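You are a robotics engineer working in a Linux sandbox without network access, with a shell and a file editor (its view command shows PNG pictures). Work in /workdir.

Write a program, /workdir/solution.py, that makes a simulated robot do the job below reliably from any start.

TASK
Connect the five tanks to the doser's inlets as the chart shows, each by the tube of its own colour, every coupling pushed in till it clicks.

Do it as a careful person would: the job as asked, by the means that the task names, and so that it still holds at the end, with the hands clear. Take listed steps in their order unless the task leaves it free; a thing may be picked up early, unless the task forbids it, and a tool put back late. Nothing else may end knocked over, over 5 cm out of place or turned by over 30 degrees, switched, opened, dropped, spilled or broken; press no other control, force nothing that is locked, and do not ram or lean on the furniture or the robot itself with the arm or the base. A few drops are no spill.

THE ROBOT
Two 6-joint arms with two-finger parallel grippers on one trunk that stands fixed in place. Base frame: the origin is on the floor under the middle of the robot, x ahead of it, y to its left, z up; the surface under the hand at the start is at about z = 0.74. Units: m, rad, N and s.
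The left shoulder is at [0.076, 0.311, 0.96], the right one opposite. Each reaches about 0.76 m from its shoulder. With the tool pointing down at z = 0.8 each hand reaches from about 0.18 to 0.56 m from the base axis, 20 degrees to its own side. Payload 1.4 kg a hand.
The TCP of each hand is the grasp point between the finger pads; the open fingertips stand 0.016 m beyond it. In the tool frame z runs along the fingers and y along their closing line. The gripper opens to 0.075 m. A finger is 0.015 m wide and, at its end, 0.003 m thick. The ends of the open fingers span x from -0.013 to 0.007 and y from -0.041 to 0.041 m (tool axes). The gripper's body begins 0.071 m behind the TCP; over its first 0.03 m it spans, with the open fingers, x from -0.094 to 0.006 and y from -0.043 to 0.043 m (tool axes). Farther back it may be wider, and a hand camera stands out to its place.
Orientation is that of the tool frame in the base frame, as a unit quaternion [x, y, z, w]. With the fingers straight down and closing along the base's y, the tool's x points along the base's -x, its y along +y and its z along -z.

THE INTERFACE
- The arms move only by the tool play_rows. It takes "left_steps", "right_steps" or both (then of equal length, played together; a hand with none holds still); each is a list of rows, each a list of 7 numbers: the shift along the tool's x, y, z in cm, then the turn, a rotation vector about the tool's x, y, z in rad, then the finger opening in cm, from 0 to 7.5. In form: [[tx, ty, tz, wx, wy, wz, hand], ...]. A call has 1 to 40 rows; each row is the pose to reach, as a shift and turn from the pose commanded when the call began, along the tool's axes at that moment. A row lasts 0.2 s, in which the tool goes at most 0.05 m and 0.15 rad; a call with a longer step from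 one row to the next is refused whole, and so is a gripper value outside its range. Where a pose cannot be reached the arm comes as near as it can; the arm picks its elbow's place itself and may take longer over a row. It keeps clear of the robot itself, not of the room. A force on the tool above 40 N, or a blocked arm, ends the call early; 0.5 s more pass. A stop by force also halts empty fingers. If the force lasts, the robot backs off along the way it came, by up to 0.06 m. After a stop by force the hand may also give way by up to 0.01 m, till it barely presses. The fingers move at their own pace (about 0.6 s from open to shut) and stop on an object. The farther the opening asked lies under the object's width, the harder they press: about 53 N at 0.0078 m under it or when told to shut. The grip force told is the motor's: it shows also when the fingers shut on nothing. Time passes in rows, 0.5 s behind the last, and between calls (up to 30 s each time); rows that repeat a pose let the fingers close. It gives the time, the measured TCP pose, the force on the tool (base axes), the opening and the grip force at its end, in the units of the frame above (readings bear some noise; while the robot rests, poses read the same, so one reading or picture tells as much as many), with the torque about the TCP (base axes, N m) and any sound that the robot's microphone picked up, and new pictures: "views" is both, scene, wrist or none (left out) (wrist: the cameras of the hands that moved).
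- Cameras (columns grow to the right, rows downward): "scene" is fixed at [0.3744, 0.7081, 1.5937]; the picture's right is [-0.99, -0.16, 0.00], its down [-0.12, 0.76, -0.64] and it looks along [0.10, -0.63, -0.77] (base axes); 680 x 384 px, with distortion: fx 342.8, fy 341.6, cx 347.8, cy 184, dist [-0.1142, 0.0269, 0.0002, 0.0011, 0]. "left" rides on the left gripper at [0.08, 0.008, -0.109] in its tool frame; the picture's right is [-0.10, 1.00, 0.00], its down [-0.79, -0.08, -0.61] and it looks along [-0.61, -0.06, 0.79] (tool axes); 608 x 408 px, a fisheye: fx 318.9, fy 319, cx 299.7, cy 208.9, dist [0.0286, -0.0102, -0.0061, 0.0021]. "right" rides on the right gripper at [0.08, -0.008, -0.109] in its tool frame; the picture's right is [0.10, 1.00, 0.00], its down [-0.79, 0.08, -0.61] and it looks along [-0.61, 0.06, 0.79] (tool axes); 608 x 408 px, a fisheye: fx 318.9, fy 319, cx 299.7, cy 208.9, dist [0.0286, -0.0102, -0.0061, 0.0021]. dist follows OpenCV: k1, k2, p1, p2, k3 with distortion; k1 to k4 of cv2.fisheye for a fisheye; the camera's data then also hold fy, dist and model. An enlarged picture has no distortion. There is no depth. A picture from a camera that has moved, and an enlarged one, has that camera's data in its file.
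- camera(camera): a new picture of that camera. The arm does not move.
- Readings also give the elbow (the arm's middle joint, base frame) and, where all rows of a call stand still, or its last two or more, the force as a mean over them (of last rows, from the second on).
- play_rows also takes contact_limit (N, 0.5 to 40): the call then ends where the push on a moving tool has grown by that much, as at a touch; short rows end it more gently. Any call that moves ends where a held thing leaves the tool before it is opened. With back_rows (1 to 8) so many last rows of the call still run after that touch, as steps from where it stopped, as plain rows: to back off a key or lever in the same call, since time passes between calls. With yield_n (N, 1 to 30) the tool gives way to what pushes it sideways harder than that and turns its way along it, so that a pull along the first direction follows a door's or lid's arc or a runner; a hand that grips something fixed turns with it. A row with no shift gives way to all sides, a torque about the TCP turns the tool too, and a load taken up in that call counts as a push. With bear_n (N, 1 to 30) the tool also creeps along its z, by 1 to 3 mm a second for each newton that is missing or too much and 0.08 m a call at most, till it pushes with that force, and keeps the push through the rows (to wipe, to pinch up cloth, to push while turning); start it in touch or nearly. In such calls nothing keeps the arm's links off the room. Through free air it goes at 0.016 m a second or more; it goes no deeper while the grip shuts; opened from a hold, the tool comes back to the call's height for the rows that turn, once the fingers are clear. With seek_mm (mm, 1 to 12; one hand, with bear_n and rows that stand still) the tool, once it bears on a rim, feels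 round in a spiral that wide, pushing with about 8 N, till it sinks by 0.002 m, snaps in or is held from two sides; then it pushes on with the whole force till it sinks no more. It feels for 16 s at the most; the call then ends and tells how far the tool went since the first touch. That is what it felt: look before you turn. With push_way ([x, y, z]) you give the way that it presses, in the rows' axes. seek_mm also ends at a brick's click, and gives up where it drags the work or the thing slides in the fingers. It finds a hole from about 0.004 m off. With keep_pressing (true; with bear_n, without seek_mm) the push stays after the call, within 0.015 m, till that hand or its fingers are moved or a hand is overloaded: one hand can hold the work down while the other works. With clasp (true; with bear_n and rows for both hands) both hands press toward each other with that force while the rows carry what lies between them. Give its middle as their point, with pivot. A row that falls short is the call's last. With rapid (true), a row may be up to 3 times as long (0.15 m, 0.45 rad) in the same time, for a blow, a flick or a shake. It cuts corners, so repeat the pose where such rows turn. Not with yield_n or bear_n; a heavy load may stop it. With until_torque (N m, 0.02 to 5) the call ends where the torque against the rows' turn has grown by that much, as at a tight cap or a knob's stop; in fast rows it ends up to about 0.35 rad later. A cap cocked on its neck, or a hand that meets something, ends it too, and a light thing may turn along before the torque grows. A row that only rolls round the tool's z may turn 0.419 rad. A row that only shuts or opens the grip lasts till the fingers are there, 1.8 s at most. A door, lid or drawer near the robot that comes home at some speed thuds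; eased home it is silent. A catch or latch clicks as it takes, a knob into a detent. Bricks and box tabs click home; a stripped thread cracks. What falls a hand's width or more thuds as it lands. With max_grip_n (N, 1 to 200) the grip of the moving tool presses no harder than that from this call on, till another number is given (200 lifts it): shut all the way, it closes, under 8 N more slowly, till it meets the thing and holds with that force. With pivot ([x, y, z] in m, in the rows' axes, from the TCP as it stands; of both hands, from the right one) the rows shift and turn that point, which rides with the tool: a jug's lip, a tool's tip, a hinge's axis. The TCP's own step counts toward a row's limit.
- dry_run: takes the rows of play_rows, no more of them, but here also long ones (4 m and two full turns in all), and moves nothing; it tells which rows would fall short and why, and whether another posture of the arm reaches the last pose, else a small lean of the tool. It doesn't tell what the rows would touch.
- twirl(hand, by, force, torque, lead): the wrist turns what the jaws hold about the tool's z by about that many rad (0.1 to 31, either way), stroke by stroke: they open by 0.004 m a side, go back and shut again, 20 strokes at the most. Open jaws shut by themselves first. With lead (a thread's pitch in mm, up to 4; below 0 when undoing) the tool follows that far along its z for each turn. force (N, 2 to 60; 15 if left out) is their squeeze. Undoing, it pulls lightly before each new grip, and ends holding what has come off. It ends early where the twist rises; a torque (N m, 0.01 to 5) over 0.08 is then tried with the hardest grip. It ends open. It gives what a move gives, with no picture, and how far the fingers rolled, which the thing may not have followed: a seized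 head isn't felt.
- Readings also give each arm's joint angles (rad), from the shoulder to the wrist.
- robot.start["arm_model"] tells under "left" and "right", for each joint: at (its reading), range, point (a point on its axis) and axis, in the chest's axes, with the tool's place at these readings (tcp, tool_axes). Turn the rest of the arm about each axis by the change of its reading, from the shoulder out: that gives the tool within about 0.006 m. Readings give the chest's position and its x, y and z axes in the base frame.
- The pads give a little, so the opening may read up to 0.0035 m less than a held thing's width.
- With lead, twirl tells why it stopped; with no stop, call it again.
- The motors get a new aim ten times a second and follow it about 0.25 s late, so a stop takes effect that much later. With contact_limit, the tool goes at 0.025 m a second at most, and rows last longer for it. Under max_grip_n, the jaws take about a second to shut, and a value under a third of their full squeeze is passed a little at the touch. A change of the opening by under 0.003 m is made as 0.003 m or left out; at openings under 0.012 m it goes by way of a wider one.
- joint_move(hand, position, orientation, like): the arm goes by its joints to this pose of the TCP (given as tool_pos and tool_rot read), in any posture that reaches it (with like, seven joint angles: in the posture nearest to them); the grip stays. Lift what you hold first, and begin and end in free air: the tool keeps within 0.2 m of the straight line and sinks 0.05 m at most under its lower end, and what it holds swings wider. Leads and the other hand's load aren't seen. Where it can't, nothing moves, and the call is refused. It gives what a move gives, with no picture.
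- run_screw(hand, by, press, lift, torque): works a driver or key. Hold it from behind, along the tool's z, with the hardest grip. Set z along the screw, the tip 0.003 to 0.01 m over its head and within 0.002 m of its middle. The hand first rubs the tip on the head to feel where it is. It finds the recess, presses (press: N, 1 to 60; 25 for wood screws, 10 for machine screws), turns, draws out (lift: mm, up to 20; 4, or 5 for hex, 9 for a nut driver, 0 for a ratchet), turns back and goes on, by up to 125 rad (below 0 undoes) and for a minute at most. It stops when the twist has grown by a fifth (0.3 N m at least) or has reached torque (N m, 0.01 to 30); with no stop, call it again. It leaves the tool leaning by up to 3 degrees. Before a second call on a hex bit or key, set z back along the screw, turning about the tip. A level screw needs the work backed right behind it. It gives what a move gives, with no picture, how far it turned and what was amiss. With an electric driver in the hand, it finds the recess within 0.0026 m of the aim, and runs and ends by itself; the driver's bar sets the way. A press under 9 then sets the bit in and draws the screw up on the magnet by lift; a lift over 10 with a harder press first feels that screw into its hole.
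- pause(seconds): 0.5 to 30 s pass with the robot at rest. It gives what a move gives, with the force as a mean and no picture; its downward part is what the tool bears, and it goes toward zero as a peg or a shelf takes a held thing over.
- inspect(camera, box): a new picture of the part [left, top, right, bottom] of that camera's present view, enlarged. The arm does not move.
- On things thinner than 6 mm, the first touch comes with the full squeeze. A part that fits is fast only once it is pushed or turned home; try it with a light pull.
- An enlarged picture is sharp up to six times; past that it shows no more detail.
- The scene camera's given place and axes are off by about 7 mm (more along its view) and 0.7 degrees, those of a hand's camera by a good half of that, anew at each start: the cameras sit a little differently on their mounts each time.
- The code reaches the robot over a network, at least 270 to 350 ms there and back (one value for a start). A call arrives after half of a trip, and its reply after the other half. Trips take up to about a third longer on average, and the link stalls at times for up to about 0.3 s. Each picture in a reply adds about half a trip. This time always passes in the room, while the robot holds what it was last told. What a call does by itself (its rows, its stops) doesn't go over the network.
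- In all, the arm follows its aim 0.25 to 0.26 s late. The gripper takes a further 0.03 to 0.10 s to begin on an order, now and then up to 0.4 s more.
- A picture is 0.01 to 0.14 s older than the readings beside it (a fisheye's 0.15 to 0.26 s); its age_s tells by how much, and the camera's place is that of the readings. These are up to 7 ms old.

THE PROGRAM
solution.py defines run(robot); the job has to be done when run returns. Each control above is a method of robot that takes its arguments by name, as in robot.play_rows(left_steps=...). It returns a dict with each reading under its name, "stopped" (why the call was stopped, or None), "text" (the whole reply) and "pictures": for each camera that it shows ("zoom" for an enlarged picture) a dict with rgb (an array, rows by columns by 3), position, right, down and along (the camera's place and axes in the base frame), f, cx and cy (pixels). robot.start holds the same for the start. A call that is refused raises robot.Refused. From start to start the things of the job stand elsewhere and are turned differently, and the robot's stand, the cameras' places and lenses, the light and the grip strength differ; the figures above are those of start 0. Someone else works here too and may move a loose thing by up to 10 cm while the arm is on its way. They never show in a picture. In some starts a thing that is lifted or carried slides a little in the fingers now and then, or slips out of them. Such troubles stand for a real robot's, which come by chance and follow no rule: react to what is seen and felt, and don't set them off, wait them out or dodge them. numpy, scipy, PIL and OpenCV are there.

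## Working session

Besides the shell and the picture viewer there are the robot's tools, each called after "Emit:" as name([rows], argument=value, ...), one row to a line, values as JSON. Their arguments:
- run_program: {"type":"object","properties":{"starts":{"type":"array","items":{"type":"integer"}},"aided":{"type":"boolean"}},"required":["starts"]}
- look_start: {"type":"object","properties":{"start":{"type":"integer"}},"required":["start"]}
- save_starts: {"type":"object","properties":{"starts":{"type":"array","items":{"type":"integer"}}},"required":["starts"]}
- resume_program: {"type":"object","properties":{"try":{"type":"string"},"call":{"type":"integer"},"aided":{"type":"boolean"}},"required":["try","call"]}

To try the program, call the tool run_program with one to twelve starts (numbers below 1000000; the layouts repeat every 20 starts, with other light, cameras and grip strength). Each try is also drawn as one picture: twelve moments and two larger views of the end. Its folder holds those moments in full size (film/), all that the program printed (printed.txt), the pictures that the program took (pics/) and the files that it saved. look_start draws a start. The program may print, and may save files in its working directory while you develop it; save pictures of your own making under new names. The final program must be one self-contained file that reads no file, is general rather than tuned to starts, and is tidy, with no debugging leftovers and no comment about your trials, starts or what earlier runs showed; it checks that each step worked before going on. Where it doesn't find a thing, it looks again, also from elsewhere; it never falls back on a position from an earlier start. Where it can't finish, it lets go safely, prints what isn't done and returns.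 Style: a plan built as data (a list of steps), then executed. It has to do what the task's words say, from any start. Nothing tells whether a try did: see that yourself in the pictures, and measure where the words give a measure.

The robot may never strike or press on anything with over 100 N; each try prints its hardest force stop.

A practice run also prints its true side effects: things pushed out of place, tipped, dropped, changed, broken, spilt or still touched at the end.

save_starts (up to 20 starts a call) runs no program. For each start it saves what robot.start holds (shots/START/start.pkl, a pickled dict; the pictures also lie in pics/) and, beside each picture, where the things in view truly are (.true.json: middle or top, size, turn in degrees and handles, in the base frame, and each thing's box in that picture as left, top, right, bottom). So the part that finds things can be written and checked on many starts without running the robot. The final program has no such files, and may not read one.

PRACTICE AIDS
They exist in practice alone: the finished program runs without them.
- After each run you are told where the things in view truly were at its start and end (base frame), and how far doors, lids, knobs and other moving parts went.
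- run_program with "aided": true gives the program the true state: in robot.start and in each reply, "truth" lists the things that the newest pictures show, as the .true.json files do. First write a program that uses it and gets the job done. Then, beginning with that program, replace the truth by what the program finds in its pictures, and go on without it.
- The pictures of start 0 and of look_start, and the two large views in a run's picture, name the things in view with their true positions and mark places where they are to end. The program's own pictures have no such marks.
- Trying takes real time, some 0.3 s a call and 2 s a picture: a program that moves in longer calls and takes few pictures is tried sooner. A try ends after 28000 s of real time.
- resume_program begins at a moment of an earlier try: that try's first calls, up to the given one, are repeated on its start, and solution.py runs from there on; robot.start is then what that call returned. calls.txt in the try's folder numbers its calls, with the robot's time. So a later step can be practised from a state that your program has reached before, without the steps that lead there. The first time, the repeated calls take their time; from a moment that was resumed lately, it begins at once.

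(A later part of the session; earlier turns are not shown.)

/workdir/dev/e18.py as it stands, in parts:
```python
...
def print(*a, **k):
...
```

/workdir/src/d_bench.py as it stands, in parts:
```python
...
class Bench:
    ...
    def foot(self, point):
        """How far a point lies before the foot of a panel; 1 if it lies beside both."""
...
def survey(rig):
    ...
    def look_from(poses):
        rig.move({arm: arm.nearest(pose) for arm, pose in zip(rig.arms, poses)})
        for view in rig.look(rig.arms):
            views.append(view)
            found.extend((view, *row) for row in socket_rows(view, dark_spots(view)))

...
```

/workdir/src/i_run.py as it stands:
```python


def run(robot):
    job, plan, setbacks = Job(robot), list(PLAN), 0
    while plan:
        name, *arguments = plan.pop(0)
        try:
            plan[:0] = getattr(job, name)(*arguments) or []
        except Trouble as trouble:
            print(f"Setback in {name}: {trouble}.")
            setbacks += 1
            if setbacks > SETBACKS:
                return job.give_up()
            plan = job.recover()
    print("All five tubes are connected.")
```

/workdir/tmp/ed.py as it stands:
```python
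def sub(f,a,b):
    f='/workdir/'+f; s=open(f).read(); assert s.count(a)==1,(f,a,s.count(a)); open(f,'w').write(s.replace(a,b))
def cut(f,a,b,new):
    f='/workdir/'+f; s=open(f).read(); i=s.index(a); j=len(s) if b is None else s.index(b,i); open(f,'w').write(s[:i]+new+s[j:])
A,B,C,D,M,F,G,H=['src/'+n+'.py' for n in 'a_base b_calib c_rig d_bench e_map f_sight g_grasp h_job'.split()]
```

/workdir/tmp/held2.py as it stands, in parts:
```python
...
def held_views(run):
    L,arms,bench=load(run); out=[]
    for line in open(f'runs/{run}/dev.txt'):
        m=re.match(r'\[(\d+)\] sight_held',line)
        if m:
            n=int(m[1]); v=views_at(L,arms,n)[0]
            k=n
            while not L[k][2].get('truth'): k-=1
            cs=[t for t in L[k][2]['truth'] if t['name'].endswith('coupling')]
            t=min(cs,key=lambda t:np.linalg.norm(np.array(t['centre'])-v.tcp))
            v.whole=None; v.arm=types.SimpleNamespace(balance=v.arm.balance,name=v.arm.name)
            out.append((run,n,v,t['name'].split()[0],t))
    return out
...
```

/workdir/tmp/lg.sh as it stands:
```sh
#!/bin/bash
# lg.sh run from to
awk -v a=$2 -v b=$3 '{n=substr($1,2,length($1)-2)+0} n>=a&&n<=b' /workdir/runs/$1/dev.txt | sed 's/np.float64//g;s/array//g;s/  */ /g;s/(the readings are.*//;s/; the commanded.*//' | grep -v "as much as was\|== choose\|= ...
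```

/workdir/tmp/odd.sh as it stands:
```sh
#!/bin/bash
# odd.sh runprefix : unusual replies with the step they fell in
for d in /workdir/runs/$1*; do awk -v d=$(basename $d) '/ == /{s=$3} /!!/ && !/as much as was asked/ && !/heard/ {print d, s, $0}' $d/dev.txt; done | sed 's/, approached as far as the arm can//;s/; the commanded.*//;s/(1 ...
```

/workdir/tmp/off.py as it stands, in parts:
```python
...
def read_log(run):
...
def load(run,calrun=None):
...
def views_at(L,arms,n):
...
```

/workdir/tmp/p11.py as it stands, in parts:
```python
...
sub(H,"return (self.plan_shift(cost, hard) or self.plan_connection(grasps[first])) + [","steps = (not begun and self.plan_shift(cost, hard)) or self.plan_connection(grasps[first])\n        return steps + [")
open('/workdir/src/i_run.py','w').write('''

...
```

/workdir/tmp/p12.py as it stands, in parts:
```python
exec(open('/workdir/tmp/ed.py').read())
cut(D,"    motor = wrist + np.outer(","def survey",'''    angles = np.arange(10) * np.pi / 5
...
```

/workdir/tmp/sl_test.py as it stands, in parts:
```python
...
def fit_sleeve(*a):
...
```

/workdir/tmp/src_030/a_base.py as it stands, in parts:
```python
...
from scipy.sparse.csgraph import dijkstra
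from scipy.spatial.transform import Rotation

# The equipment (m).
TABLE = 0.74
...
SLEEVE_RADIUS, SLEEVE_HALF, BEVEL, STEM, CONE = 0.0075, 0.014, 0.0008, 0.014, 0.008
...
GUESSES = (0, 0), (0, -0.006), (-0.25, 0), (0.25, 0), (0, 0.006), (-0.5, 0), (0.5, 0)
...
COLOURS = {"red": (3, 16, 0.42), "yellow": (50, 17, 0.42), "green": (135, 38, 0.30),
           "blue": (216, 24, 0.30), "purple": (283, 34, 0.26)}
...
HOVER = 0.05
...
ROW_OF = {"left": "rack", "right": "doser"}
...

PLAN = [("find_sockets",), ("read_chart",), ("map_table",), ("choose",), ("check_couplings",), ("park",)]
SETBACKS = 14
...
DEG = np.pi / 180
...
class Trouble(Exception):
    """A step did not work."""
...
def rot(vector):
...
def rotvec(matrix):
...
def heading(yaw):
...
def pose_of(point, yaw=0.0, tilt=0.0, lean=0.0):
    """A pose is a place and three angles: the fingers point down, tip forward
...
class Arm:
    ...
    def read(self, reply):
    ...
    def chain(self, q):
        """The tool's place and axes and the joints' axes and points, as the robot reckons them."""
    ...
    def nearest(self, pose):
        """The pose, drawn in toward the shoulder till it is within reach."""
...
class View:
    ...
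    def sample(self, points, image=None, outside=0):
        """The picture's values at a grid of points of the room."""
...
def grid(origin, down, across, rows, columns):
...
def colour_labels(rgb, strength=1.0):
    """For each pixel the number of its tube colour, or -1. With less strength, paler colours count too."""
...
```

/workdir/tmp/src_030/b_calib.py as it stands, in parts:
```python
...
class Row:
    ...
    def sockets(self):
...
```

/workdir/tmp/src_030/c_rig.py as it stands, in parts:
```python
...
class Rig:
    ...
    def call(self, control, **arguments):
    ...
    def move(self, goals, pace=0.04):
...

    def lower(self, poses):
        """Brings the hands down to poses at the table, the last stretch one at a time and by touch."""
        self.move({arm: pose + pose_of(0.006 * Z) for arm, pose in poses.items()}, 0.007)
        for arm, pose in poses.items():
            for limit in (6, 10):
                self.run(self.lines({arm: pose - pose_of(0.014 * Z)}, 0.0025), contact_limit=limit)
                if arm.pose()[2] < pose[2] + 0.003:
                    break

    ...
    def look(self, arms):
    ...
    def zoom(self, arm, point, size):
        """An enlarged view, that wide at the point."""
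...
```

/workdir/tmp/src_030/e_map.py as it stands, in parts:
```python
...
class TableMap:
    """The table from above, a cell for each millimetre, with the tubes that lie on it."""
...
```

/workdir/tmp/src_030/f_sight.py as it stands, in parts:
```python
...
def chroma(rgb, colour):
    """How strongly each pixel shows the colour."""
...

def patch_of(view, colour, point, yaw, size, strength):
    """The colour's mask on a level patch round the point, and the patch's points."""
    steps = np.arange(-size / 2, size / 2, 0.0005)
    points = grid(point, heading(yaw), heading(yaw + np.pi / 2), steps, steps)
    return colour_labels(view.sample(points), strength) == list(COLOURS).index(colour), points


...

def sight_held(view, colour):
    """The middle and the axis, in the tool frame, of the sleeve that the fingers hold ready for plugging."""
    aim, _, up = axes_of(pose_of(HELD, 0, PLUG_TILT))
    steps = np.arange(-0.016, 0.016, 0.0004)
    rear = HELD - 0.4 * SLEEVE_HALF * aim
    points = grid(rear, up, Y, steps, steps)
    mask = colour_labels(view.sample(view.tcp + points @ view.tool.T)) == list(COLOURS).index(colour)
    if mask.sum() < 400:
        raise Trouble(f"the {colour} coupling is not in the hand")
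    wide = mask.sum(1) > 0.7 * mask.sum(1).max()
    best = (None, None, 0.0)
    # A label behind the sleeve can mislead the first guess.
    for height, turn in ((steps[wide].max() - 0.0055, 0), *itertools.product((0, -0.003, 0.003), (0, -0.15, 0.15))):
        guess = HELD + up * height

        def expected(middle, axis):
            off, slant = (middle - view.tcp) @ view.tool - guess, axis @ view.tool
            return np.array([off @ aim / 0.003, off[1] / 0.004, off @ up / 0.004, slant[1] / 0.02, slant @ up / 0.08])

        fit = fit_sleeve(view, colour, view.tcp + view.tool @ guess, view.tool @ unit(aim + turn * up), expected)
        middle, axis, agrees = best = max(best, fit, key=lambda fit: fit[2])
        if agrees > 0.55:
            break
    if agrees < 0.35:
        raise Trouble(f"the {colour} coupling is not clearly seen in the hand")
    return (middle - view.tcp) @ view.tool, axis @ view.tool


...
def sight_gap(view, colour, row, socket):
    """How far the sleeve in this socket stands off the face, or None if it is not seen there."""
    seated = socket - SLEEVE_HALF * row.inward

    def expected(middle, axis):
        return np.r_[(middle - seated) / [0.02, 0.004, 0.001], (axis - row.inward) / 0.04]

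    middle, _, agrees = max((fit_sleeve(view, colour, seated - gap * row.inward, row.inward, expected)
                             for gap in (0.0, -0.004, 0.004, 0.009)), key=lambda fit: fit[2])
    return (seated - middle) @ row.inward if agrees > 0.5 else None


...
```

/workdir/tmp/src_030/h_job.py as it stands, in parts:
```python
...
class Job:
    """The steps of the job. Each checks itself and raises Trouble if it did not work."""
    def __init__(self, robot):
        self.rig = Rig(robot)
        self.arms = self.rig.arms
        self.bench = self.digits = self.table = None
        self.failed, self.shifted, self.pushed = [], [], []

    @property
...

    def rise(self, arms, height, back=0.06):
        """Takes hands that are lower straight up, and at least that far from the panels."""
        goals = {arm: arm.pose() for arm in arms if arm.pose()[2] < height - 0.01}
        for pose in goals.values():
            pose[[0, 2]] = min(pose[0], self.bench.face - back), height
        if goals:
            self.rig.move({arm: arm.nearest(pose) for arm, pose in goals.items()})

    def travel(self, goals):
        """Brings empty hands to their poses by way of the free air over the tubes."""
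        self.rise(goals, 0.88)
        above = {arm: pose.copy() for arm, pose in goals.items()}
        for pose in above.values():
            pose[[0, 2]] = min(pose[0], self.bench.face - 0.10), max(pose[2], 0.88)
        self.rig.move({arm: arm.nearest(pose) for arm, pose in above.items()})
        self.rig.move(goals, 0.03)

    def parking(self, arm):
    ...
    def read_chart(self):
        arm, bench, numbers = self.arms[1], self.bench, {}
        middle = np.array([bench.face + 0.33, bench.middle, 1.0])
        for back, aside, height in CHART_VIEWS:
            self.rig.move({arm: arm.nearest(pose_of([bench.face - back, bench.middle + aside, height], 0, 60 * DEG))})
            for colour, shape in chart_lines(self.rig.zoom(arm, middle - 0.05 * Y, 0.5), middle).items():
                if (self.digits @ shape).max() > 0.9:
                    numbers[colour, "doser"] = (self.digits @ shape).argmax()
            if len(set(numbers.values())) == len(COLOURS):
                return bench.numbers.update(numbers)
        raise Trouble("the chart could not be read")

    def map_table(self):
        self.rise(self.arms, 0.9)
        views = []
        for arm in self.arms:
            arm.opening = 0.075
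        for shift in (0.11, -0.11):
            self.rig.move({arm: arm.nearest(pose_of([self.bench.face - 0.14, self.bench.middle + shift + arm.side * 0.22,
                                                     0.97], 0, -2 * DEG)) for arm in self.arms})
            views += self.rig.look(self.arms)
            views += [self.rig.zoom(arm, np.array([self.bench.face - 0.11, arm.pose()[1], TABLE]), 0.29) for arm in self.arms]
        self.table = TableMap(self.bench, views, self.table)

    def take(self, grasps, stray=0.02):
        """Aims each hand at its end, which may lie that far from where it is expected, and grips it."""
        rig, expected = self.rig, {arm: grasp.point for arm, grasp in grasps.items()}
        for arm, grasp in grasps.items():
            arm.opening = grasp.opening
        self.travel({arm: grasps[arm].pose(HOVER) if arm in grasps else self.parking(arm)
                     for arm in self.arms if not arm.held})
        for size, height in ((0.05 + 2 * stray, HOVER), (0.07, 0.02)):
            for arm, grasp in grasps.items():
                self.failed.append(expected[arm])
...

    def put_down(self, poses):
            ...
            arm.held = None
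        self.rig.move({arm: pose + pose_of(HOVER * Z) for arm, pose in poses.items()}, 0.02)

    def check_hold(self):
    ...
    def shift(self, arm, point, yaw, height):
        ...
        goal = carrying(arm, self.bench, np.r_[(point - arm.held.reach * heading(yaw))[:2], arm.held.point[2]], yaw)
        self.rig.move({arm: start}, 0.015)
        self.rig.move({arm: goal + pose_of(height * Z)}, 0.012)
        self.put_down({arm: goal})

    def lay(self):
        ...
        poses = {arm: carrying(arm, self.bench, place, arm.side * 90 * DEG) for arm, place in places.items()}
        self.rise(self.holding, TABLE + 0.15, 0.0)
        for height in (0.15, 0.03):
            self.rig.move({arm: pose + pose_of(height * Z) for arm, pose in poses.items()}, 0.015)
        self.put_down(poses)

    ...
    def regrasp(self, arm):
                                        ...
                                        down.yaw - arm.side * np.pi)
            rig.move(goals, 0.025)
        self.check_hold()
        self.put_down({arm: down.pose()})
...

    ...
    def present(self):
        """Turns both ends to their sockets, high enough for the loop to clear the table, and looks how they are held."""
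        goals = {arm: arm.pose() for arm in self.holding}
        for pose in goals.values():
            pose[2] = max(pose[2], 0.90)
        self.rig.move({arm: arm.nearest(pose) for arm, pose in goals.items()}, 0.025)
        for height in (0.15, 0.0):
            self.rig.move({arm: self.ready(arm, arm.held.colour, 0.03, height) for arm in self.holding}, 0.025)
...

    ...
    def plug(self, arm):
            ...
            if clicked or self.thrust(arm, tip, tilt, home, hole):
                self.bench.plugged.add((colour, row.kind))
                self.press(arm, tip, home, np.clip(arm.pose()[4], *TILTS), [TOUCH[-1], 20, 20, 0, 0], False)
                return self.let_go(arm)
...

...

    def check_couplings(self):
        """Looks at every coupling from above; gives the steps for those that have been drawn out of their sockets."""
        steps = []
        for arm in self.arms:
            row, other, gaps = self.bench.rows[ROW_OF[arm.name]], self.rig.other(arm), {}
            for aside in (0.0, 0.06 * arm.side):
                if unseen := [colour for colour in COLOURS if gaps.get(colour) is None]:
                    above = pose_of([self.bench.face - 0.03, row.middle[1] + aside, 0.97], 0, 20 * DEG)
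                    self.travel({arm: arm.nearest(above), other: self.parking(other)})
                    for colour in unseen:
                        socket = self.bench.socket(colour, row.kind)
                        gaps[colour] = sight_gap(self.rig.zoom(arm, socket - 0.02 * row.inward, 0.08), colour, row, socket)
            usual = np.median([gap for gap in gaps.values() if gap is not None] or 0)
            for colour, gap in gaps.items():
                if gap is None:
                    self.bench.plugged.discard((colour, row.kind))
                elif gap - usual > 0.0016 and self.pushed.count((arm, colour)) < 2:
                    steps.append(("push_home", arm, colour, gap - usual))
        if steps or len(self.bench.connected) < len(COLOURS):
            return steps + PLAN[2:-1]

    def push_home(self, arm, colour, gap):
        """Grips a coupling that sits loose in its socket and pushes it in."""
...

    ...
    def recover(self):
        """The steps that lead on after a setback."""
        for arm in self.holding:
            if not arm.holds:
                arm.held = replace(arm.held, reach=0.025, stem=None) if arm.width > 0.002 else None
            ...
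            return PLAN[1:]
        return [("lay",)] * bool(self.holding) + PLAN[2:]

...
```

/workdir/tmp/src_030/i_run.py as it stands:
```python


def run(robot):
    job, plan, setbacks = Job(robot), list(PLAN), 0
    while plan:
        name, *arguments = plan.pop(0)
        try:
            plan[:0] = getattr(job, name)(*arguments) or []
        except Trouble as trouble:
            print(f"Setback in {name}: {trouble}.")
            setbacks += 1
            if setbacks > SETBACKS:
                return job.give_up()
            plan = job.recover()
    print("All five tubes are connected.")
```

View /workdir/tmp/a.jpg

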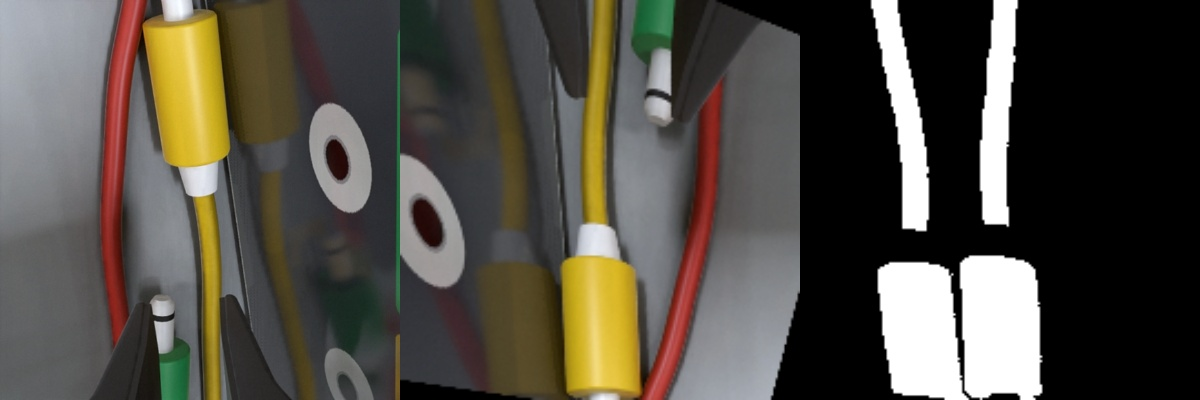

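```bash
cd /workdir && cat tmp/sl_test.py | head -30; python - <<'E'
exec(open('/workdir/tmp/ed.py').read())
cut(F,'def patch_of','def sight_held','''def patch_of(view, colour, point, yaw, length, width, strength):
    """How strongly a level patch round the point shows the colour, and the patch's points. The rack's face mirrors
    what lies before it, but dimly."""
    points = grid(point, heading(yaw), heading(yaw + np.pi / 2), *(np.arange(-size / 2, size / 2, 0.0005) for size in (length, width)))
    rgb = view.sample(points)
    return np.maximum(chroma(rgb, colour), 1) * (colour_labels(rgb, strength) == list(COLOURS).index(colour)), points


def sight_sleeve(view, colour, point, yaw, size):
    """The middle and the yaw of a sleeve that lies near the point."""
    guesses, best = [], (None, None, 0.0)
    for strength in (1.0, 0.55):
        patch, points = patch_of(view, colour, point, yaw, size, size, strength)
        thick, strong = (cv2.GaussianBlur(part, (0, 0), 12, borderType=cv2.BORDER_CONSTANT) for part in (np.sign(patch), patch))
        if thick.max() > 0.5:
            guesses.append(points[thick * strong > 0.75 * (thick * strong).max()].mean(0))
    for (turn, shift), guess in itertools.product(GUESSES, [*guesses, point]):
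        guess = np.r_[(guess + shift * heading(yaw))[:2], TABLE + SLEEVE_RADIUS]

        def expected(middle, axis):
            return np.r_[(middle - guess) / [0.01, 0.01, 0.003], (axis - heading(yaw)) / [0.3, 0.3, 0.04]]

        fit = fit_sleeve(view, colour, guess, heading(yaw + turn), expected)
        middle, axis, agrees = best = max(best, fit, key=lambda fit: fit[2])
        if agrees > 0.95:
            break
    if agrees < 0.6 or not guesses:
        raise Trouble(f"the {colour} coupling is not seen where it was")
    return middle, np.arctan2(axis[1], axis[0])


def sight_tube(view, colour, point, yaw, size):
    """The point of a tube's line that is next to the given one, and the yaw there."""
    patch, points = patch_of(view, colour, point, yaw, 0.032, min(size, 0.05), 0.55)
    patch = gaussian_filter1d(patch, 4, axis=1)
    rows = np.flatnonzero(patch.max(1) > 0.3 * patch.max())
    if len(rows) > 20:
        along, aside = ((points[rows, patch[rows].argmax(1)] - point) @ rot(Z * yaw))[:, :2].T
        slope, offset = siegelslopes(aside, along)
        near = np.abs(aside - slope * along - offset) < 0.002
        if near.sum() > 20:
            slope, offset = np.polyfit(along[near], aside[near], 1)
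            return point + offset * heading(yaw + np.pi / 2), yaw + np.arctan(slope)
    raise Trouble(f"the {colour} tube is not where it was")


''')
sub(A,'from scipy.spatial.transform import Rotation\n','from scipy.spatial.transform import Rotation\nfrom scipy.stats import siegelslopes\n')
sub(F,'''    return (seated - middle) @ row.inward if agrees > 0.5 else None''','''    inside = view.sample(grid(middle, row.inward, row.leftward, *np.outer((0.010, 0.005), np.linspace(-1, 1, 15))))
    filled = np.mean(colour_labels(inside, 0.55) == list(COLOURS).index(colour))
    return (seated - middle) @ row.inward if agrees > 0.5 and filled > 0.3 else None''')
E
cat > tmp/st_test.py <<'E'
exec(open('tmp/off.py').read())
from multiprocessing import Pool
old={}; exec(''.join(open(f).read() for f in sorted(glob.glob('tmp/src_030/[a-f]*.py'))),old)
def one(run):
    try: L,arms,bench=load(run); A=pickle.load(open(f'runs/{run}/args.pkl','rb'))
    except Exception as e: return []
    out=[]
    for name,n,a in A:
        if name not in ('sight_tube','sight_sleeve') or (name=='sight_sleeve' and bench.foot(a[1])>0.045): continue
        v=views_at(L,arms,n)[0]; r=[]
        for f in (old[name],globals()[name]):
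            try: r.append(f(v,*a))
            except Exception as e: r.append(None)
        if r[0] is None or r[1] is None: out.append((name,run,n,[x is not None for x in r]))
        else: out.append((name,run,n,round(np.linalg.norm(r[0][0]-r[1][0])*1000,1),round((r[0][1]-r[1][1])/DEG)))
    return out
R=[x for r in Pool(2).map(one,[os.path.basename(d) for d in sorted(glob.glob('runs/029*')+glob.glob('runs/03[01]*'))]) for x in r]
for nm in ('sight_tube','sight_sleeve'):
    X_=[x for x in R if x[0]==nm]; print(nm,len(X_),np.median([x[3] for x in X_ if len(x)==5]))
    for x in X_:
        if len(x)==4 or x[3]>1.0 or abs(x[4])>5: print(x)
E
python tmp/st_test.py
```

```text
exec(open('tmp/off.py').read())
import types
from multiprocessing import Pool
S=pickle.load(open('tmp/sl.pkl','rb'))
f0=fit_sleeve
def fit_sleeve(*a):
    r=f0(*a); AG.append(r[2]); return r
AG=[]
def one(i):
    run,n,v,a,t=S[i]; v.raw=cv2.imdecode(v.raw,1); AG.clear()
    try: m,y=sight_sleeve(v,*a)
    except Trouble as e: return None,max(AG,default=0),0
    return m,max(AG),y
R=Pool(2).map(one,range(len(S)),20)
# local bias from the median of the same run and arm nearby
E=np.array([(m+0.003*heading(y)-t['centre'])*1000 if m is not None else [np.nan]*3 for (m,_,y),(_,_,_,_,t) in zip(R,S)])
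bad=[];res=[]
for i,(run,n,v,a,t) in enumerate(S):
    near=[j for j,s in enumerate(S) if s[0]==run and s[2].arm.name==v.arm.name]
    e=E[i]-np.nanmedian(E[near],0); dy=((R[i][2]/DEG-t['yaw'])%180)-90
    res.append([*e,dy])
    if (not np.abs(e[:2]).max()<9 or R[i][1]<0.8) and not (run=='028_start7' and n>760): bad.append(i); print(run[2:],n,a[0][0],e,round(dy),round(R[i][1],2),t['tilt'],round(t['centre'][2]*1000),end=' | ')
print('\n',len(bad),len(S),np.nanpercentile(np.abs(res),[50,95],axis=0))
ims=[]
for i in bad[:18]:
    run,n,v,a,t=S[i]; v.raw=cv2.imdecode(v.raw,1); im=np.ascontiguousarray(v.raw)
    if R[i][0] is not None:
        for p in v.project(outline(v.eye,R[i][0],heading(R[i][2]))[0]): cv2.circle(im,p.astype(int).tolist(),2,(255,255,0),-1)
    im=cv2.resize(im,(215,215),interpolation=cv2.INTER_AREA); cv2.putText(im,f'{run[-2:]}:{n}',(3,14),0,.5,(255,0,0),1); ims.append(im)
while len(ims)%6: ims.append(ims[0]*0)
sight_tube 83 0.1
('sight_tube', '031_start7', 26, [False, True])
sight_sleeve 47 0.0
```

```bash
cd /workdir && python - <<'E'
exec(open('/workdir/tmp/ed.py').read())
sub(H,'''        self.failed, self.shifted, self.pushed = [], [], []
''','''        self.clicked, self.failed, self.shifted, self.pushed = set(), [], [], []
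        self.setbacks = 0
''')
sub(H,'''    def rise(self, arms, height, back=0.06):
        """Takes hands that are lower straight up, and at least that far from the panels."""
        goals = {arm: arm.pose() for arm in arms if arm.pose()[2] < height - 0.01}
        for pose in goals.values():
            pose[[0, 2]] = min(pose[0], self.bench.face - back), height
        if goals:
            self.rig.move({arm: arm.nearest(pose) for arm, pose in goals.items()})
''','''    def rise(self, arms, height, pace=0.04):
        """Takes hands that are lower straight up and away from the panels."""
        goals = {arm: arm.pose() for arm in arms if arm.pose()[2] < height - 0.01}
        for pose in goals.values():
            pose[[0, 2]] = min(pose[0], self.bench.face - 0.06), height
        if goals:
            self.rig.reach(goals, pace)
''')
sub(H,'''        self.rig.move({arm: arm.nearest(pose) for arm, pose in above.items()})
''','''        self.rig.reach(above)
''')
sub(H,'''self.rig.move({arm: arm.nearest(pose_of([bench.face - back, bench.middle + aside, height], 0, 60 * DEG))})''','''self.rig.reach({arm: pose_of([bench.face - back, bench.middle + aside, height], 0, 60 * DEG)})''')
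cut(H,'    def map_table','    def take','''    def map_table(self):
        bench, views = self.bench, []
        back, shifts = TABLE_VIEWS[self.setbacks % len(TABLE_VIEWS)]
        self.rise(self.arms, 0.9)
        for arm in self.arms:
            arm.opening = 0.075
        for shift in shifts:
            self.rig.reach({arm: pose_of([bench.face - back, bench.middle + shift + arm.side * 0.22, 0.97], 0, -2 * DEG)
                            for arm in self.arms})
            views += self.rig.look(self.arms)
            views += [self.rig.zoom(arm, np.array([bench.face - 0.11, arm.pose()[1], TABLE]), 0.29) for arm in self.arms]
        self.table = TableMap(bench, views, self.table)

''')
sub(H,'''        self.rig.move({arm: start}, 0.015)
        self.rig.move({arm: goal + pose_of(height * Z)}, 0.012)
''','''        self.rig.reach({arm: start}, 0.015)
        self.rig.reach({arm: goal + pose_of(height * Z)}, 0.012)
        self.check_hold()
''')
sub(H,'''        self.rise(self.holding, TABLE + 0.15, 0.0)
        for height in (0.15, 0.03):
            self.rig.move({arm: pose + pose_of(height * Z) for arm, pose in poses.items()}, 0.015)
''','''        self.rise(self.holding, TABLE + 0.15, 0.025)
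        for height in (0.15, 0.03):
            self.rig.reach({arm: pose + pose_of(height * Z) for arm, pose in poses.items()}, 0.015)
''')
sub(H,"            rig.move(goals, 0.025)\n","            rig.reach(goals, 0.025)\n")
sub(H,'''        goals = {arm: arm.pose() for arm in self.holding}
        for pose in goals.values():
            pose[2] = max(pose[2], 0.90)
        self.rig.move({arm: arm.nearest(pose) for arm, pose in goals.items()}, 0.025)
''','''        self.rise(self.holding, 0.90, 0.025)
''')
sub(H,"self.rig.move({arm: pose + pose_of(HOVER * Z) for arm, pose in poses.items()}, 0.02)","self.rig.reach({arm: pose + pose_of(HOVER * Z) for arm, pose in poses.items()}, 0.02)")
sub(H,'''                self.bench.plugged.add((colour, row.kind))
''','''                self.clicked.add((colour, row.kind))
                self.bench.plugged.add((colour, row.kind))
''')
cut(H,'    def check_couplings','    def push_home','''    def check_couplings(self):
        """Looks from above at every coupling that has clicked; gives the steps for what is still to be done."""
        bench, steps = self.bench, []
        for arm in self.arms:
            row, other = bench.rows[ROW_OF[arm.name]], self.rig.other(arm)
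            gaps = {colour: None for colour in COLOURS if (colour, row.kind) in self.clicked}
            for aside in (0.0, 0.06, -0.06):
                if unseen := [colour for colour, gap in gaps.items() if gap is None]:
                    above = pose_of([bench.face - 0.03, row.middle[1] + arm.side * aside, 0.97], 0, 20 * DEG)
                    self.travel({arm: arm.nearest(above), other: self.parking(other)})
                    for colour in unseen:
                        socket = bench.socket(colour, row.kind)
                        gaps[colour] = sight_gap(self.rig.zoom(arm, socket - 0.02 * row.inward, 0.08), colour, row, socket)
            seen = {colour: gap for colour, gap in gaps.items() if gap is not None}
            bench.plugged = {pair for pair in bench.plugged if pair[1] != row.kind} | {(colour, row.kind) for colour in seen}
            usual = np.median(list(seen.values())) if len(seen) > 2 else np.inf
            steps += [("push_home", arm, colour, gap - usual) for colour, gap in seen.items()
                      if gap - usual > 0.0016 and self.pushed.count((arm, colour)) < 2]
        if steps or len(bench.connected) < len(COLOURS):
            return steps + PLAN[2:-1]

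''')
sub(H,'''        """The steps that lead on after a setback."""
''','''        """The steps that lead on after a setback."""
        self.setbacks += 1
''')
sub(H,'return [("lay",)] * bool(self.holding) + PLAN[2:]','return [("lay",), *PLAN[-2:]] if self.holding else PLAN[-2 if self.setbacks % 3 == 2 else 2:]')
sub('src/i_run.py','job, plan, setbacks = Job(robot), list(PLAN), 0','job, plan = Job(robot), list(PLAN)')
sub('src/i_run.py','''            setbacks += 1
            if setbacks > SETBACKS:''','''            if job.setbacks == SETBACKS:''')
sub(C,'''    def lower(self''','''    def reach(self, goals, pace=0.04):
        """Moves the hands as near to their poses as they can come."""
        self.move({arm: arm.nearest(pose) for arm, pose in goals.items()}, pace)

    def lower(self''')
sub(D,"rig.move({arm: arm.nearest(pose) for arm, pose in zip(rig.arms, poses)})","rig.reach(dict(zip(rig.arms, poses)))")
sub(A,'''PLAN = [''','''# Where both hands look at the table from, the next entry after each setback: how far before the face, and shifts in y.
TABLE_VIEWS = [(0.14, (0.11, -0.11)), (0.17, (0.17, 0.0, -0.17)), (0.11, (0.14, 0.03, -0.14))]

PLAN = [''')
E
cat > tmp/gap_test.py <<'E'
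exec(open('tmp/off.py').read())
import re
from multiprocessing import Pool
cl0=colour_labels
def one(run):
    global colour_labels
    out=[]; L=None
    for l in open(f'runs/{run}/dev.txt'):
        m=re.match(r'\[(\d+)\] sight_gap (\w+) (\w+) (\S+) (.*)',l)
        if m:
            if L is None: L,arms,bench=load(run)
            n,c,k=int(m[1]),m[2],m[3]; row=bench.rows[k]; num=dict(zip(COLOURS,[3,1,0,2,4] if k=='rack' else [4,0,1,3,2]))[c]
            F=[]
            def spy(rgb,s=1.0):
                r=cl0(rgb,s); F.append(np.mean(r==list(COLOURS).index(c))); return r
            colour_labels=spy
            g=sight_gap(views_at(L,arms,n)[0],c,row,row.sockets[num]); out.append((run,n,c,k,m[4],g and round(g*1000,1),round(F[-1],2),m[5]))
    return out
R=[x for r in Pool(2).map(one,[os.path.basename(d) for d in sorted(glob.glob('runs/028*')+glob.glob('runs/029*')+glob.glob('runs/030*'))]) for x in r]
print(len(R),np.percentile([x[6] for x in R],[0,1,2,5,20,50])*100)
for x in R:
    if x[6]<0.55 or x[5] is None or x[0]=='030_start56': print(x)
E
python tmp/gap_test.py; bash tmp/lg.sh 030_start56 255 275; bash tmp/odd.sh 030_start5
```

```text
70 [  0.  69. 100. 100. 100. 100.]
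('030_start44', 1085, 'green', 'rack', '-2.5', None, np.float64(0.0), '([366, 258, 748], -145.0, 90)')
('030_start56', 589, 'red', 'rack', '-0.1', np.float64(-0.1), np.float64(1.0), '([494, 263, 790], 90.0, 90)')
('030_start56', 590, 'yellow', 'rack', '-1.0', np.float64(-1.0), np.float64(1.0), '([494, 367, 790], -90.0, 91)')
('030_start56', 591, 'green', 'rack', '-1.5', np.float64(-1.4), np.float64(1.0), '([494, 419, 790], -89.0, 90)')
('030_start56', 592, 'blue', 'rack', '-0.2', np.float64(-0.2), np.float64(1.0), '([494, 315, 790], -89.0, 90)')
('030_start56', 593, 'purple', 'rack', '0.7', np.float64(0.7), np.float64(1.0), '([494, 211, 790], -90.0, 90)')
('030_start56', 596, 'red', 'doser', '10.1', np.float64(10.1), np.float64(1.0), '([494, -115, 790], -90.0, 91)')
('030_start56', 597, 'yellow', 'doser', '4.7', np.float64(4.8), np.float64(1.0), '([494, 85, 790], 90.0, 91)')
('030_start56', 598, 'green', 'doser', '4.3', np.float64(4.4), np.float64(1.0), '([494, 35, 790], 90.0, 90)')
('030_start56', 599, 'blue', 'doser', '4.4', np.float64(4.4), np.float64(1.0), '([494, -65, 790], 90.0, 90)')
('030_start56', 600, 'purple', 'doser', '4.3', np.float64(4.3), np.float64(1.0), '([494, -15, 790], 90.0, 91)')
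('030_start56', 630, 'red', 'rack', '-1.0', np.float64(-1.0), np.float64(1.0), '([494, 263, 790], 90.0, 90)')
('030_start56', 631, 'yellow', 'rack', '-1.8', np.float64(-1.8), np.float64(1.0), '([494, 367, 790], -90.0, 91)')
('030_start56', 632, 'green', 'rack', '-2.4', np.float64(-2.4), np.float64(1.0), '([494, 419, 790], -89.0, 90)')
('030_start56', 633, 'blue', 'rack', '-1.1', np.float64(-1.1), np.float64(1.0), '([494, 315, 790], -89.0, 90)')
('030_start56', 634, 'purple', 'rack', '-0.2', np.float64(-0.2), np.float64(1.0), '([494, 211, 790], -90.0, 90)')
('030_start56', 637, 'red', 'doser', '-0.4', np.float64(-0.5), np.float64(1.0), '([494, -115, 790], -90.0, 90)')
('030_start56', 638, 'yellow', 'doser', '-0.8', np.float64(-0.8), np.float64(1.0), '([494, 85, 790], 90.0, 91)')
('030_start56', 639, 'green', 'doser', '-1.0', np.float64(-1.0), np.float64(1.0), '([494, 35, 790], 90.0, 90)')
('030_start56', 640, 'blue', 'doser', '-0.7', np.float64(-0.7), np.float64(1.0), '([494, -65, 790], 90.0, 90)')
('030_start56', 641, 'purple', 'doser', '-0.8', np.float64(-1.0), np.float64(1.0), '([494, -15, 790], 90.0, 91)')
[256] == shift
[265] !! ['right hand out of reach, : row 10 (row 10: joint 4 at its end ; short by 0.005 m and 0.105 rad)']
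[267] END a pose was out of reach
030:54 plug [327] !! ['stopped in row 10 (left hand): the arm was blocked
030:54 plug [329] !! ['stopped in row 11 (left hand): the arm was blocked
030:54 plug [330] !! ['stopped in row 11 (left hand): the arm was blocked
030:54 plug [434] !! ['stopped in row 11 (left hand): the arm was blocked
030:54 plug [435] !! ['stopped in row 10 (left hand): the force on the tool passed its limit at 44 N (the readings are from after the stop)
030:56 map_table [265] !! ['right hand out of reach, : row 10 (row 10: joint 4 at its end ; short by 0.005 m and 0.105 rad)']
030:56 push_home [614] !! ['stopped in row 11 (right hand): the arm was blocked
```

```bash
cd /workdir && cat > tmp/zo.py <<'E'
exec(open('tmp/off.py').read())
for run in ('030_start56','030_start54','030_start47'):
    L,arms,bench=load(run); D=[]
    for n,(name,kw,r) in enumerate(L):
        if 'clock' in r:
            for a in arms: a.read(r)
        if name=='inspect':
            a=arms[kw['camera']=='right']; pl,tool=a.chain(a.q)[:2]; p=r['pictures']['zoom']
            d=(p['position']-pl-tool@a.mount[0])*1000; ang=np.linalg.norm(rotvec(np.array([p['right'],p['down'],p['along']]).T@(tool@a.mount[1]).T))/DEG
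            D.append((n,np.linalg.norm(d),ang))
            if np.linalg.norm(d)>1.0: print(run,n,d,round(ang,2),'clock' in r,p.get('age_s'))
    print(np.percentile(np.array(D)[:,1:],[50,90,99],axis=0).round(2).tolist())
L=read_log('030_start56'); print(L[595][2]['text'][:900]); print(L[596][2]['text'], L[596][2].keys())
E
python tmp/zo.py; bash tmp/lg.sh 030_start54 320 335; bash tmp/lg.sh 030_start54 428 440
```

```text
030_start56 17 [-0.1  1.   0.4] 0.34 False 0.172
030_start56 21 [ 0.5  0.8 -0.5] 0.13 False 0.166
030_start56 28 [-1.7  0.8 -0.4] 0.14 False 0.234
030_start56 31 [-1.2  1.  -0.4] 0.17 False 0.243
030_start56 60 [-1.1  0.4  0.2] 0.15 False 0.259
030_start56 61 [-0.7  1.  -0.1] 0.23 False 0.159
030_start56 64 [-0.7  0.7  0.9] 0.16 False 0.251
030_start56 65 [-0.4  1.4  0.1] 0.16 False 0.173
030_start56 89 [-0.6  1.4  0.2] 0.15 False 0.167
030_start56 91 [-0.9  1.1 -0.1] 0.24 False 0.181
030_start56 118 [-1.3  1.  -0.2] 0.12 False 0.171
030_start56 136 [-1.5  1.9 -0.4] 0.1 False 0.24
030_start56 137 [1.5 0.3 0.4] 0.31 False 0.16
030_start56 141 [-1.1  1.5  0.1] 0.15 False 0.246
030_start56 167 [-1.2  0.9  0.4] 0.1 False 0.248
030_start56 169 [-0.7  1.2  1.1] 0.13 False 0.239
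030_start56 188 [-0.5  1.3  0. ] 0.12 False 0.166
030_start56 216 [-0.8  0.5  0.5] 0.12 False 0.186
030_start56 249 [-0.5  1.1 -0.2] 0.2 False 0.172
030_start56 279 [-0.8  1.  -0.3] 0.09 False 0.252
030_start56 280 [-0.4  1.7  0.2] 0.24 False 0.158
030_start56 284 [-0.6  1.1  0.4] 0.19 False 0.248
030_start56 285 [-0.3  1.3  0.3] 0.16 False 0.174
030_start56 309 [-1.4  0.6  0.3] 0.24 False 0.255
030_start56 311 [-0.8  0.8  0.4] 0.11 False 0.232
030_start56 331 [-0.5  1.1 -0.2] 0.21 False 0.174
030_start56 334 [-0.3  1.  -0.1] 0.14 False 0.161
030_start56 348 [-0.   1.1  0.6] 0.38 False 0.176
030_start56 378 [-1.1  1.  -0.4] 0.15 False 0.234
030_start56 381 [-0.2  1.3  0.1] 0.2 False 0.246
030_start56 410 [-1.   1.  -0.9] 0.27 False 0.237
030_start56 415 [-1.8  1.1 -0.2] 0.22 False 0.246
030_start56 442 [-1.5  0.6 -0.1] 0.16 False 0.251
030_start56 445 [-0.9  0.7  0.5] 0.18 False 0.246
030_start56 480 [-0.8  0.8  0.2] 0.11 False 0.178
030_start56 491 [-0.7  0.7  0.6] 0.19 False 0.191
030_start56 509 [-0.6  0.7  0.6] 0.1 False 0.232
030_start56 513 [-0.9  0.8  0.3] 0.11 False 0.254
030_start56 540 [-0.6  1.1  0.3] 0.26 False 0.186
030_start56 543 [0.3 1.1 0.2] 0.17 False 0.169
030_start56 556 [-0.7  0.7  0.6] 0.13 False 0.251
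030_start56 596 [0.6 1.2 2.6] 1.0 False 0.184
030_start56 597 [0.6 1.2 2.3] 0.91 False 0.19
030_start56 598 [0.6 1.1 2.3] 0.89 False 0.179
030_start56 599 [0.6 1.1 2.2] 0.88 False 0.184
030_start56 600 [0.7 0.9 2.2] 0.87 False 0.163
030_start56 637 [-0.4  1.   0.2] 0.16 False 0.174
030_start56 638 [-0.4  1.   0.2] 0.15 False 0.166
030_start56 639 [-0.4  1.   0.1] 0.14 False 0.182
030_start56 640 [-0.4  1.   0.1] 0.13 False 0.188
030_start56 641 [-0.4  1.   0.1] 0.13 False 0.18
[[0.93, 0.15], [1.65, 0.26], [2.66, 0.91]]
030_start54 17 [-0.4  0.  -1.1] 0.18 False 0.215
030_start54 28 [0.1 1.1 0.3] 0.25 False 0.233
030_start54 30 [ 0.1  1.1 -0. ] 0.2 False 0.23
030_start54 58 [ 0.8 -1.1  0. ] 0.28 False 0.204
030_start54 62 [ 0.3 -1.3 -0.1] 0.16 False 0.23
030_start54 91 [ 0.8 -1.2 -0.1] 0.17 False 0.233
030_start54 94 [ 0.8 -1.1 -0. ] 0.17 False 0.23
030_start54 128 [ 1.   0.3 -0.5] 0.15 False 0.249
030_start54 160 [ 0.2  0.7 -0.9] 0.18 False 0.233
030_start54 191 [ 0.5  1.1 -0.2] 0.21 False 0.208
030_start54 221 [ 0.8  0.6 -0.9] 0.21 False 0.213
030_start54 225 [ 1.3  0.2 -0. ] 0.21 False 0.23
030_start54 253 [ 0.2 -0.2 -1.1] 0.15 False 0.24
030_start54 254 [ 0.6  0.6 -0.9] 0.2 False 0.23
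030_start54 259 [ 1.1  0.7 -0.1] 0.13 False 0.222
030_start54 307 [ 1.2  1.  -1.2] 0.19 False 0.231
030_start54 309 [ 1.5  1.  -0.7] 0.24 False 0.208
030_start54 321 [-1.  -0.  -1.2] 0.13 False 0.207
030_start54 341 [-0.7 -0.3 -1.1] 0.14 False 0.217
030_start54 359 [ 0.7 -0.2 -1.1] 0.18 False 0.224
030_start54 360 [ 1.7  0.3 -0.4] 0.17 False 0.22
030_start54 391 [ 0.6  0.6 -1. ] 0.05 False 0.237
030_start54 411 [ 1.   1.1 -0.6] 0.21 False 0.206
030_start54 415 [ 0.8  1.  -0.8] 0.18 False 0.223
030_start54 426 [ 0.2  0.  -1.2] 0.19 False 0.225
030_start54 427 [-0.6  0.1 -1.1] 0.25 False 0.228
030_start54 430 [-0.3  0.6 -0.8] 0.21 False 0.239
030_start54 446 [-0.5  0.5 -0.9] 0.17 False 0.21
030_start54 464 [ 0.9  0.6 -0.2] 0.15 False 0.232
030_start54 467 [ 1.  -0.  -0.6] 0.19 False 0.213
030_start54 497 [ 0.8  1.  -0. ] 0.09 False 0.221
030_start54 502 [1.2 0.5 0.2] 0.12 False 0.219
030_start54 526 [ 1.3  0.5 -0.6] 0.27 False 0.23
030_start54 530 [ 0.5  1.  -0.9] 0.21 False 0.226
030_start54 543 [-0.4 -0.6 -1.1] 0.19 False 0.219
030_start54 546 [-0.1  0.8 -0.9] 0.15 False 0.23
030_start54 561 [-0.4 -0.  -1.1] 0.13 False 0.204
030_start54 580 [1.3 0.6 0. ] 0.11 False 0.209
030_start54 584 [1.4 0.5 0.4] 0.14 False 0.229
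030_start54 609 [ 0.9 -0.3 -0.6] 0.19 False 0.244
030_start54 611 [ 0.8  0.5 -0.5] 0.13 False 0.225
030_start54 628 [ 1.2  1.5 -1.3] 0.19 False 0.225
030_start54 632 [ 0.8  1.2 -0.8] 0.2 False 0.229
030_start54 645 [-0.7 -0.3 -1.1] 0.11 False 0.22
030_start54 658 [-0.6 -0.  -0.8] 0.15 False 0.211
030_start54 677 [ 1.   0.9 -0.7] 0.17 False 0.226
030_start54 678 [ 1.5  0.1 -0.5] 0.17 False 0.225
030_start54 683 [ 1.   0.2 -0.1] 0.22 False 0.235
030_start54 709 [ 0.6  0.5 -0.8] 0.04 False 0.229
030_start54 712 [ 0.7 -0.2 -0.9] 0.13 False 0.236
030_start54 729 [ 0.7  0.6 -1.1] 0.17 False 0.208
030_start54 733 [ 0.8  0.9 -0.9] 0.15 False 0.234
030_start54 759 [-1.  -0.3 -1.4] 0.21 False 0.214
[[0.74, 0.15], [1.49, 0.21], [1.95, 0.26]]
030_start47 59 [-0.4  1.1 -0.9] 0.23 False 0.192
030_start47 93 [1.7 1.2 0.2] 0.26 False 0.22
030_start47 97 [0.9 1.  0.3] 0.07 False 0.236
030_start47 128 [-1.   0.3 -0.1] 0.08 False 0.222
030_start47 155 [-0.8  0.9  0. ] 0.1 False 0.217
030_start47 157 [-0.8  0.7 -0. ] 0.09 False 0.221
030_start47 186 [-0.7  1.   0.3] 0.16 False 0.239
030_start47 213 [-1.   1.2 -0.1] 0.36 False 0.24
030_start47 214 [-0.1  1.  -0.2] 0.13 False 0.178
030_start47 219 [0.7 0.8 0.3] 0.09 False 0.167
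030_start47 245 [-0.2  1.1 -1.3] 0.07 False 0.177
030_start47 249 [ 0.   1.4 -0.7] 0.08 False 0.18
030_start47 325 [ 0.2  1.  -0.2] 0.11 False 0.166
030_start47 358 [-1.3  0.6 -0.9] 0.21 False 0.221
030_start47 359 [ 0.2  1.  -0.3] 0.16 False 0.172
030_start47 363 [-0.9  0.8  0. ] 0.1 False 0.217
030_start47 391 [1.1 0.7 0.3] 0.19 False 0.236
030_start47 414 [-0.3  1.  -1.6] 0.19 False 0.162
030_start47 416 [-0.2  1.  -0.8] 0.07 False 0.194
030_start47 429 [-0.8  0.5 -0.8] 0.14 False 0.177
030_start47 459 [ 0.2  1.4 -0.5] 0.14 False 0.192
030_start47 464 [0.7 1.2 0.1] 0.07 False 0.162
030_start47 490 [-0.1  0.2 -1.1] 0.32 False 0.227
030_start47 511 [ 0.1  1.  -1.4] 0.1 False 0.172
030_start47 514 [ 0.5  1.6 -0.5] 0.11 False 0.174
030_start47 527 [-0.6 -0.5 -0.7] 0.15 False 0.171
030_start47 560 [0.7 0.6 1. ] 0.02 False 0.233
030_start47 565 [ 0.2  1.  -0.2] 0.08 False 0.17
030_start47 591 [0.6 0.7 0.4] 0.26 False 0.236
030_start47 615 [-0.2  0.8 -1. ] 0.16 False 0.188
030_start47 619 [-0.3  1.3 -0.6] 0.1 False 0.177
030_start47 633 [-0.5  0.4 -1.1] 0.04 False 0.191
030_start47 645 [-1. -0. -1.] 0.13 False 0.189
030_start47 663 [-0.8  0.4 -0.5] 0.11 False 0.211
030_start47 727 [ 0.5  0.8 -0.9] 0.14 False 0.174
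030_start47 731 [ 0.   1.  -0.8] 0.08 False 0.165
[[0.58, 0.12], [1.34, 0.2], [1.81, 0.29]]
clock: 1046.9
left_tool_pos: [0.3676, 0.4463, 0.9535]
left_tool_rot: [0.01, 0.999, 0.004, 0.032]
left_contact_force: [-0.1, 0.7, -0.5]
left_torque: [0.03, 0.01, 0.02]
left_width: 0.0749
left_finger_force: 0.1
left_joint angles: [-0.401, 0.361, 0.0, 1.492, 1.225, 1.552, -0.421]
left_elbow: [0.164, 0.3438, 1.2069]
right_tool_pos: [0.4726, -0.0282, 0.9774]
right_tool_rot: [-0.016, 0.983, -0.022, 0.183]
right_contact_force: [-2.0, -1.6, -1.0]
right_torque: [-0.02, -0.05, -0.02]
right_width: 0.0749
right_finger_force: 0.0
right_joint angles: [0.618, 0.923, 0.0, 0.48, 1.454, 1.813, 0.552]
right_elbow: [0.248, -0.166, 1.1189]
left joints allow a turn about the tool's z of: [1.571, -2.618]
right joints allow a turn about the tool's z of: [1.396, -0.349]
chest position: [0.0002, 0.0, 0.96]
chest axes: [[1.0, 0.0, 0.0], [0.0, 1.0, 0.0], [0.0, 0.0, 1.0]]
stops so far: 1, the hardest at 40 N
4.80 times; it has an f, cx and cy of its own dict_keys(['stopped', 'text', '4.80 times; it has an f, cx and cy of its own', 'truth', 'pictures'])
[320] sight_held [-5. 0.2 13.1] tilt 41.5 yaw 0.2 at [458.3 212.7 796.4] true ([453, 211, 795], 93.0, 97)
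[321] sight_held [-3.7 0.3 12.7] tilt 46.3 yaw 0.1 at [ 457.8 -169.8 792. ] true ([448, -167, 789], -90.0, 91)
[322] == plug
[323] press 7 False 44 aim [514.4 214.6 777.8] at [513.1 214.2 780.7] [-11.9 0.1 2.1]
[324] sight_hole [513.1 218.2 791.8] [-0. 3.6 2. ]
[324] sight_held [-5.3 0.2 13.5] tilt 41.1 yaw 0.2 at [488.7 213.8 779.6] true ([480, 211, 777], 91.0, 93)
[325] press 7 False 44 aim [515.1 218.5 789.9] at [515.1 217.4 793.5] [-7.5 -0.2 -1.5]
[326] press 24 False 44 aim [526.1 218.6 789.9] at [521.5 216.8 790.6] [-9.9 0.8 8.7]
[327] !! ['stopped in row 10 (left hand): the arm was blocked
[327] press 26 False 49 aim [526.1 218.6 789.9] at [519.6 217.4 790.7] [ 2.6 -0.8 -1.9]
[328] press 26 False 44 aim [526.1 218.6 789.9] at [521.6 218.3 790.3] [-13.7 0.5 11.6]
[329] !! ['stopped in row 11 (left hand): the arm was blocked
[329] press 28 False 53 aim [526.1 218.6 789.9] at [519.4 217.2 793.2] [-2.3 -1.7 2.5]
[330] !! ['stopped in row 11 (left hand): the arm was blocked
[330] press 32 False 46 aim [526.1 218.6 789.9] at [517.1 217.6 792.6] [-3.5 -0.7 -0.5]
[331] press 7 False 44 aim [515.1 219. 788.7] at [513.8 221.2 783.5] [-10.4 -0.4 1.5]
[332] press 7 False 44 aim [515.1 217. 794.5] at [517.5 218.2 793.8] [-7.2 -0.8 -2.1]
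[333] !! ['heard: snap', 'stopped in row 10 (left hand): the force on the tool passed its limit at 40 N 
[333] press 24 True 44 aim [526.1 217. 794.5] at [525.8 217.3 792.1] [ 3. -1.5 -5.6]
[334] press 20 False 44 aim [526.1 217. 794.5] at [525.9 217.6 791.6] [-7.8 1.8 7.1]
[428] == plug
[429] press 7 False 47 aim [512.8 266.6 777.8] at [513.9 266.1 778.7] [-7.3 -0.1 1.1]
[430] sight_hole [513.9 269. 792.6] [-0. 2.4 2.8]
[430] sight_held [-2.8 -0. 12.9] tilt 46.6 yaw -0.2 at [489.1 266. 778.6] true ([480, 264, 776], -90.0, 90)
[431] press 7 False 47 aim [515.9 269.3 792. ] at [516.5 269. 791.6] [-6.2 0.3 -2.3]
[432] press 24 False 47 aim [526.9 269.4 792. ] at [521.5 269.3 789.6] [-6.6 1.8 5. ]
[433] press 26 False 52 aim [526.9 269.4 792. ] at [521.9 268.8 790.6] [-14.4 0.1 14.8]
[434] !! ['stopped in row 11 (left hand): the arm was blocked
[434] press 26 False 44 aim [526.9 269.4 792. ] at [521.5 268.3 789.8] [-1.3 -0.8 -0.9]
[435] !! ['stopped in row 10 (left hand): the force on the tool passed its limit at 44 N 
[435] press 28 False 56 aim [526.9 269.4 792. ] at [520.4 269. 792.2] [-2.4 -1.2 3.1]
[436] !! ['heard: snap', 'stopped in row 11 (left hand): the arm was blocked
[436] press 32 True 49 aim [526.9 269.4 792. ] at [523.9 267.7 791.9] [-4.5 -0.4 2.3]
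[437] press 20 False 48 aim [526.9 269.4 792. ] at [526.4 269.2 791.5] [-7.3 0.1 4.9]
```

```bash
cd /workdir && python - <<'E'
exec(open('/workdir/tmp/ed.py').read())
sub(H,'''                    self.travel({arm: arm.nearest(above), other: self.parking(other)})
''','''                    self.travel({arm: arm.nearest(above), other: self.parking(other)})
                    self.rig.call("pause", seconds=1)
''')
E
cat > tmp/ps.py <<'E'
import re,glob,sys,collections
for d in sorted(sum((glob.glob(f'runs/{p}*') for p in sys.argv[1:]),[])):
    out=[];cur=None
    for l in open(d+'/dev.txt'):
        if ' == ' in l:
            if cur is not None: out.append(cur)
            cur='' if '== plug' in l else None
        elif cur is not None:
            m=re.search(r'press (\d+) (True|False)',l)
            if 'sight_hole' in l: cur+='|'
            if 'stopped in' in l: cur+='!'
            if m and m[1]!='20': cur+='.' if m[1]=='7' and m[2]=='False' else ('S' if m[2]=='True' else 't')
    print(d[5:],' '.join(c.split('|')[-1] for c in out))
E
python tmp/ps.py 028 029 030
```

```text
028_start1 .ttttS .S .ttttS .S .tttt!S .S .S .S .S .S
028_start11 .S .S ..S .S .tS .S .S .S .S .S
028_start3 .S .S .S .S .ttt!t!S .S .S .S .S .S
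028_start4 .S .S .S .S .S .S .S .S .S .S
028_start7 .S .tS .S .S .tttt!S .S .ttt!t!S .S
028_start8 .S .S .S .S .S .S .S .S .S .tS
029_start25 .S .S .S .S .S .S .tt!tt!S .S .tt!S ..ttS
029_start27 .S .S ..ttt!t!S .S ..ttt!t!S .S .S .S .S .tttt!t.t!ttt!t.tttt!t.tttt!t.tttt!t.tttt!t.t!ttt!t.tttt!t.t!tt!t!t
029_start30 .S .S .S .S .S .S .tS .S .S .S
029_start32 .S .S .S .S .S .S .ttttS .S .S .S
029_start35 .S .S .S .S .S .S .S .S ..S .S
029_start36 .S .S .ttt!t!S .S .S .S .S .S .S .S
029_start37 ..!S .S .tttS .S .tt!t!t!S .S .S .S ..S .S
029_start38 .S .S .S .S .S .S .tttt!S .S .S .S
029_start39 .tttt!S .S ...ttt!t!S .S .S .!S .tt!t!t!S .S .ttS .S
030_start40 .S .S ..S .S .S .tttt!S .S .S .S .S
030_start41 .ttS .S .S .S .S .S
030_start43 
030_start44 ..S .S .!S .S .S .S .t!t!t!t!t.!t!t!t!t!t.t!t!t!t!t .S .........ttttt .S .S .S
030_start47 .S .S .S .S .tttS .!S .S .S .ttS .!S
030_start53 .S .t.tS .S .S .S .ttttS .ttS .S .S .S
030_start54 .t!tt!t!t..!S .S .tt!t!t!S .S .tttt!S .S .S .tS .S .tS
030_start56 .S .S .S .ttttt..ttttS .S .S .S .S .!S .S
```

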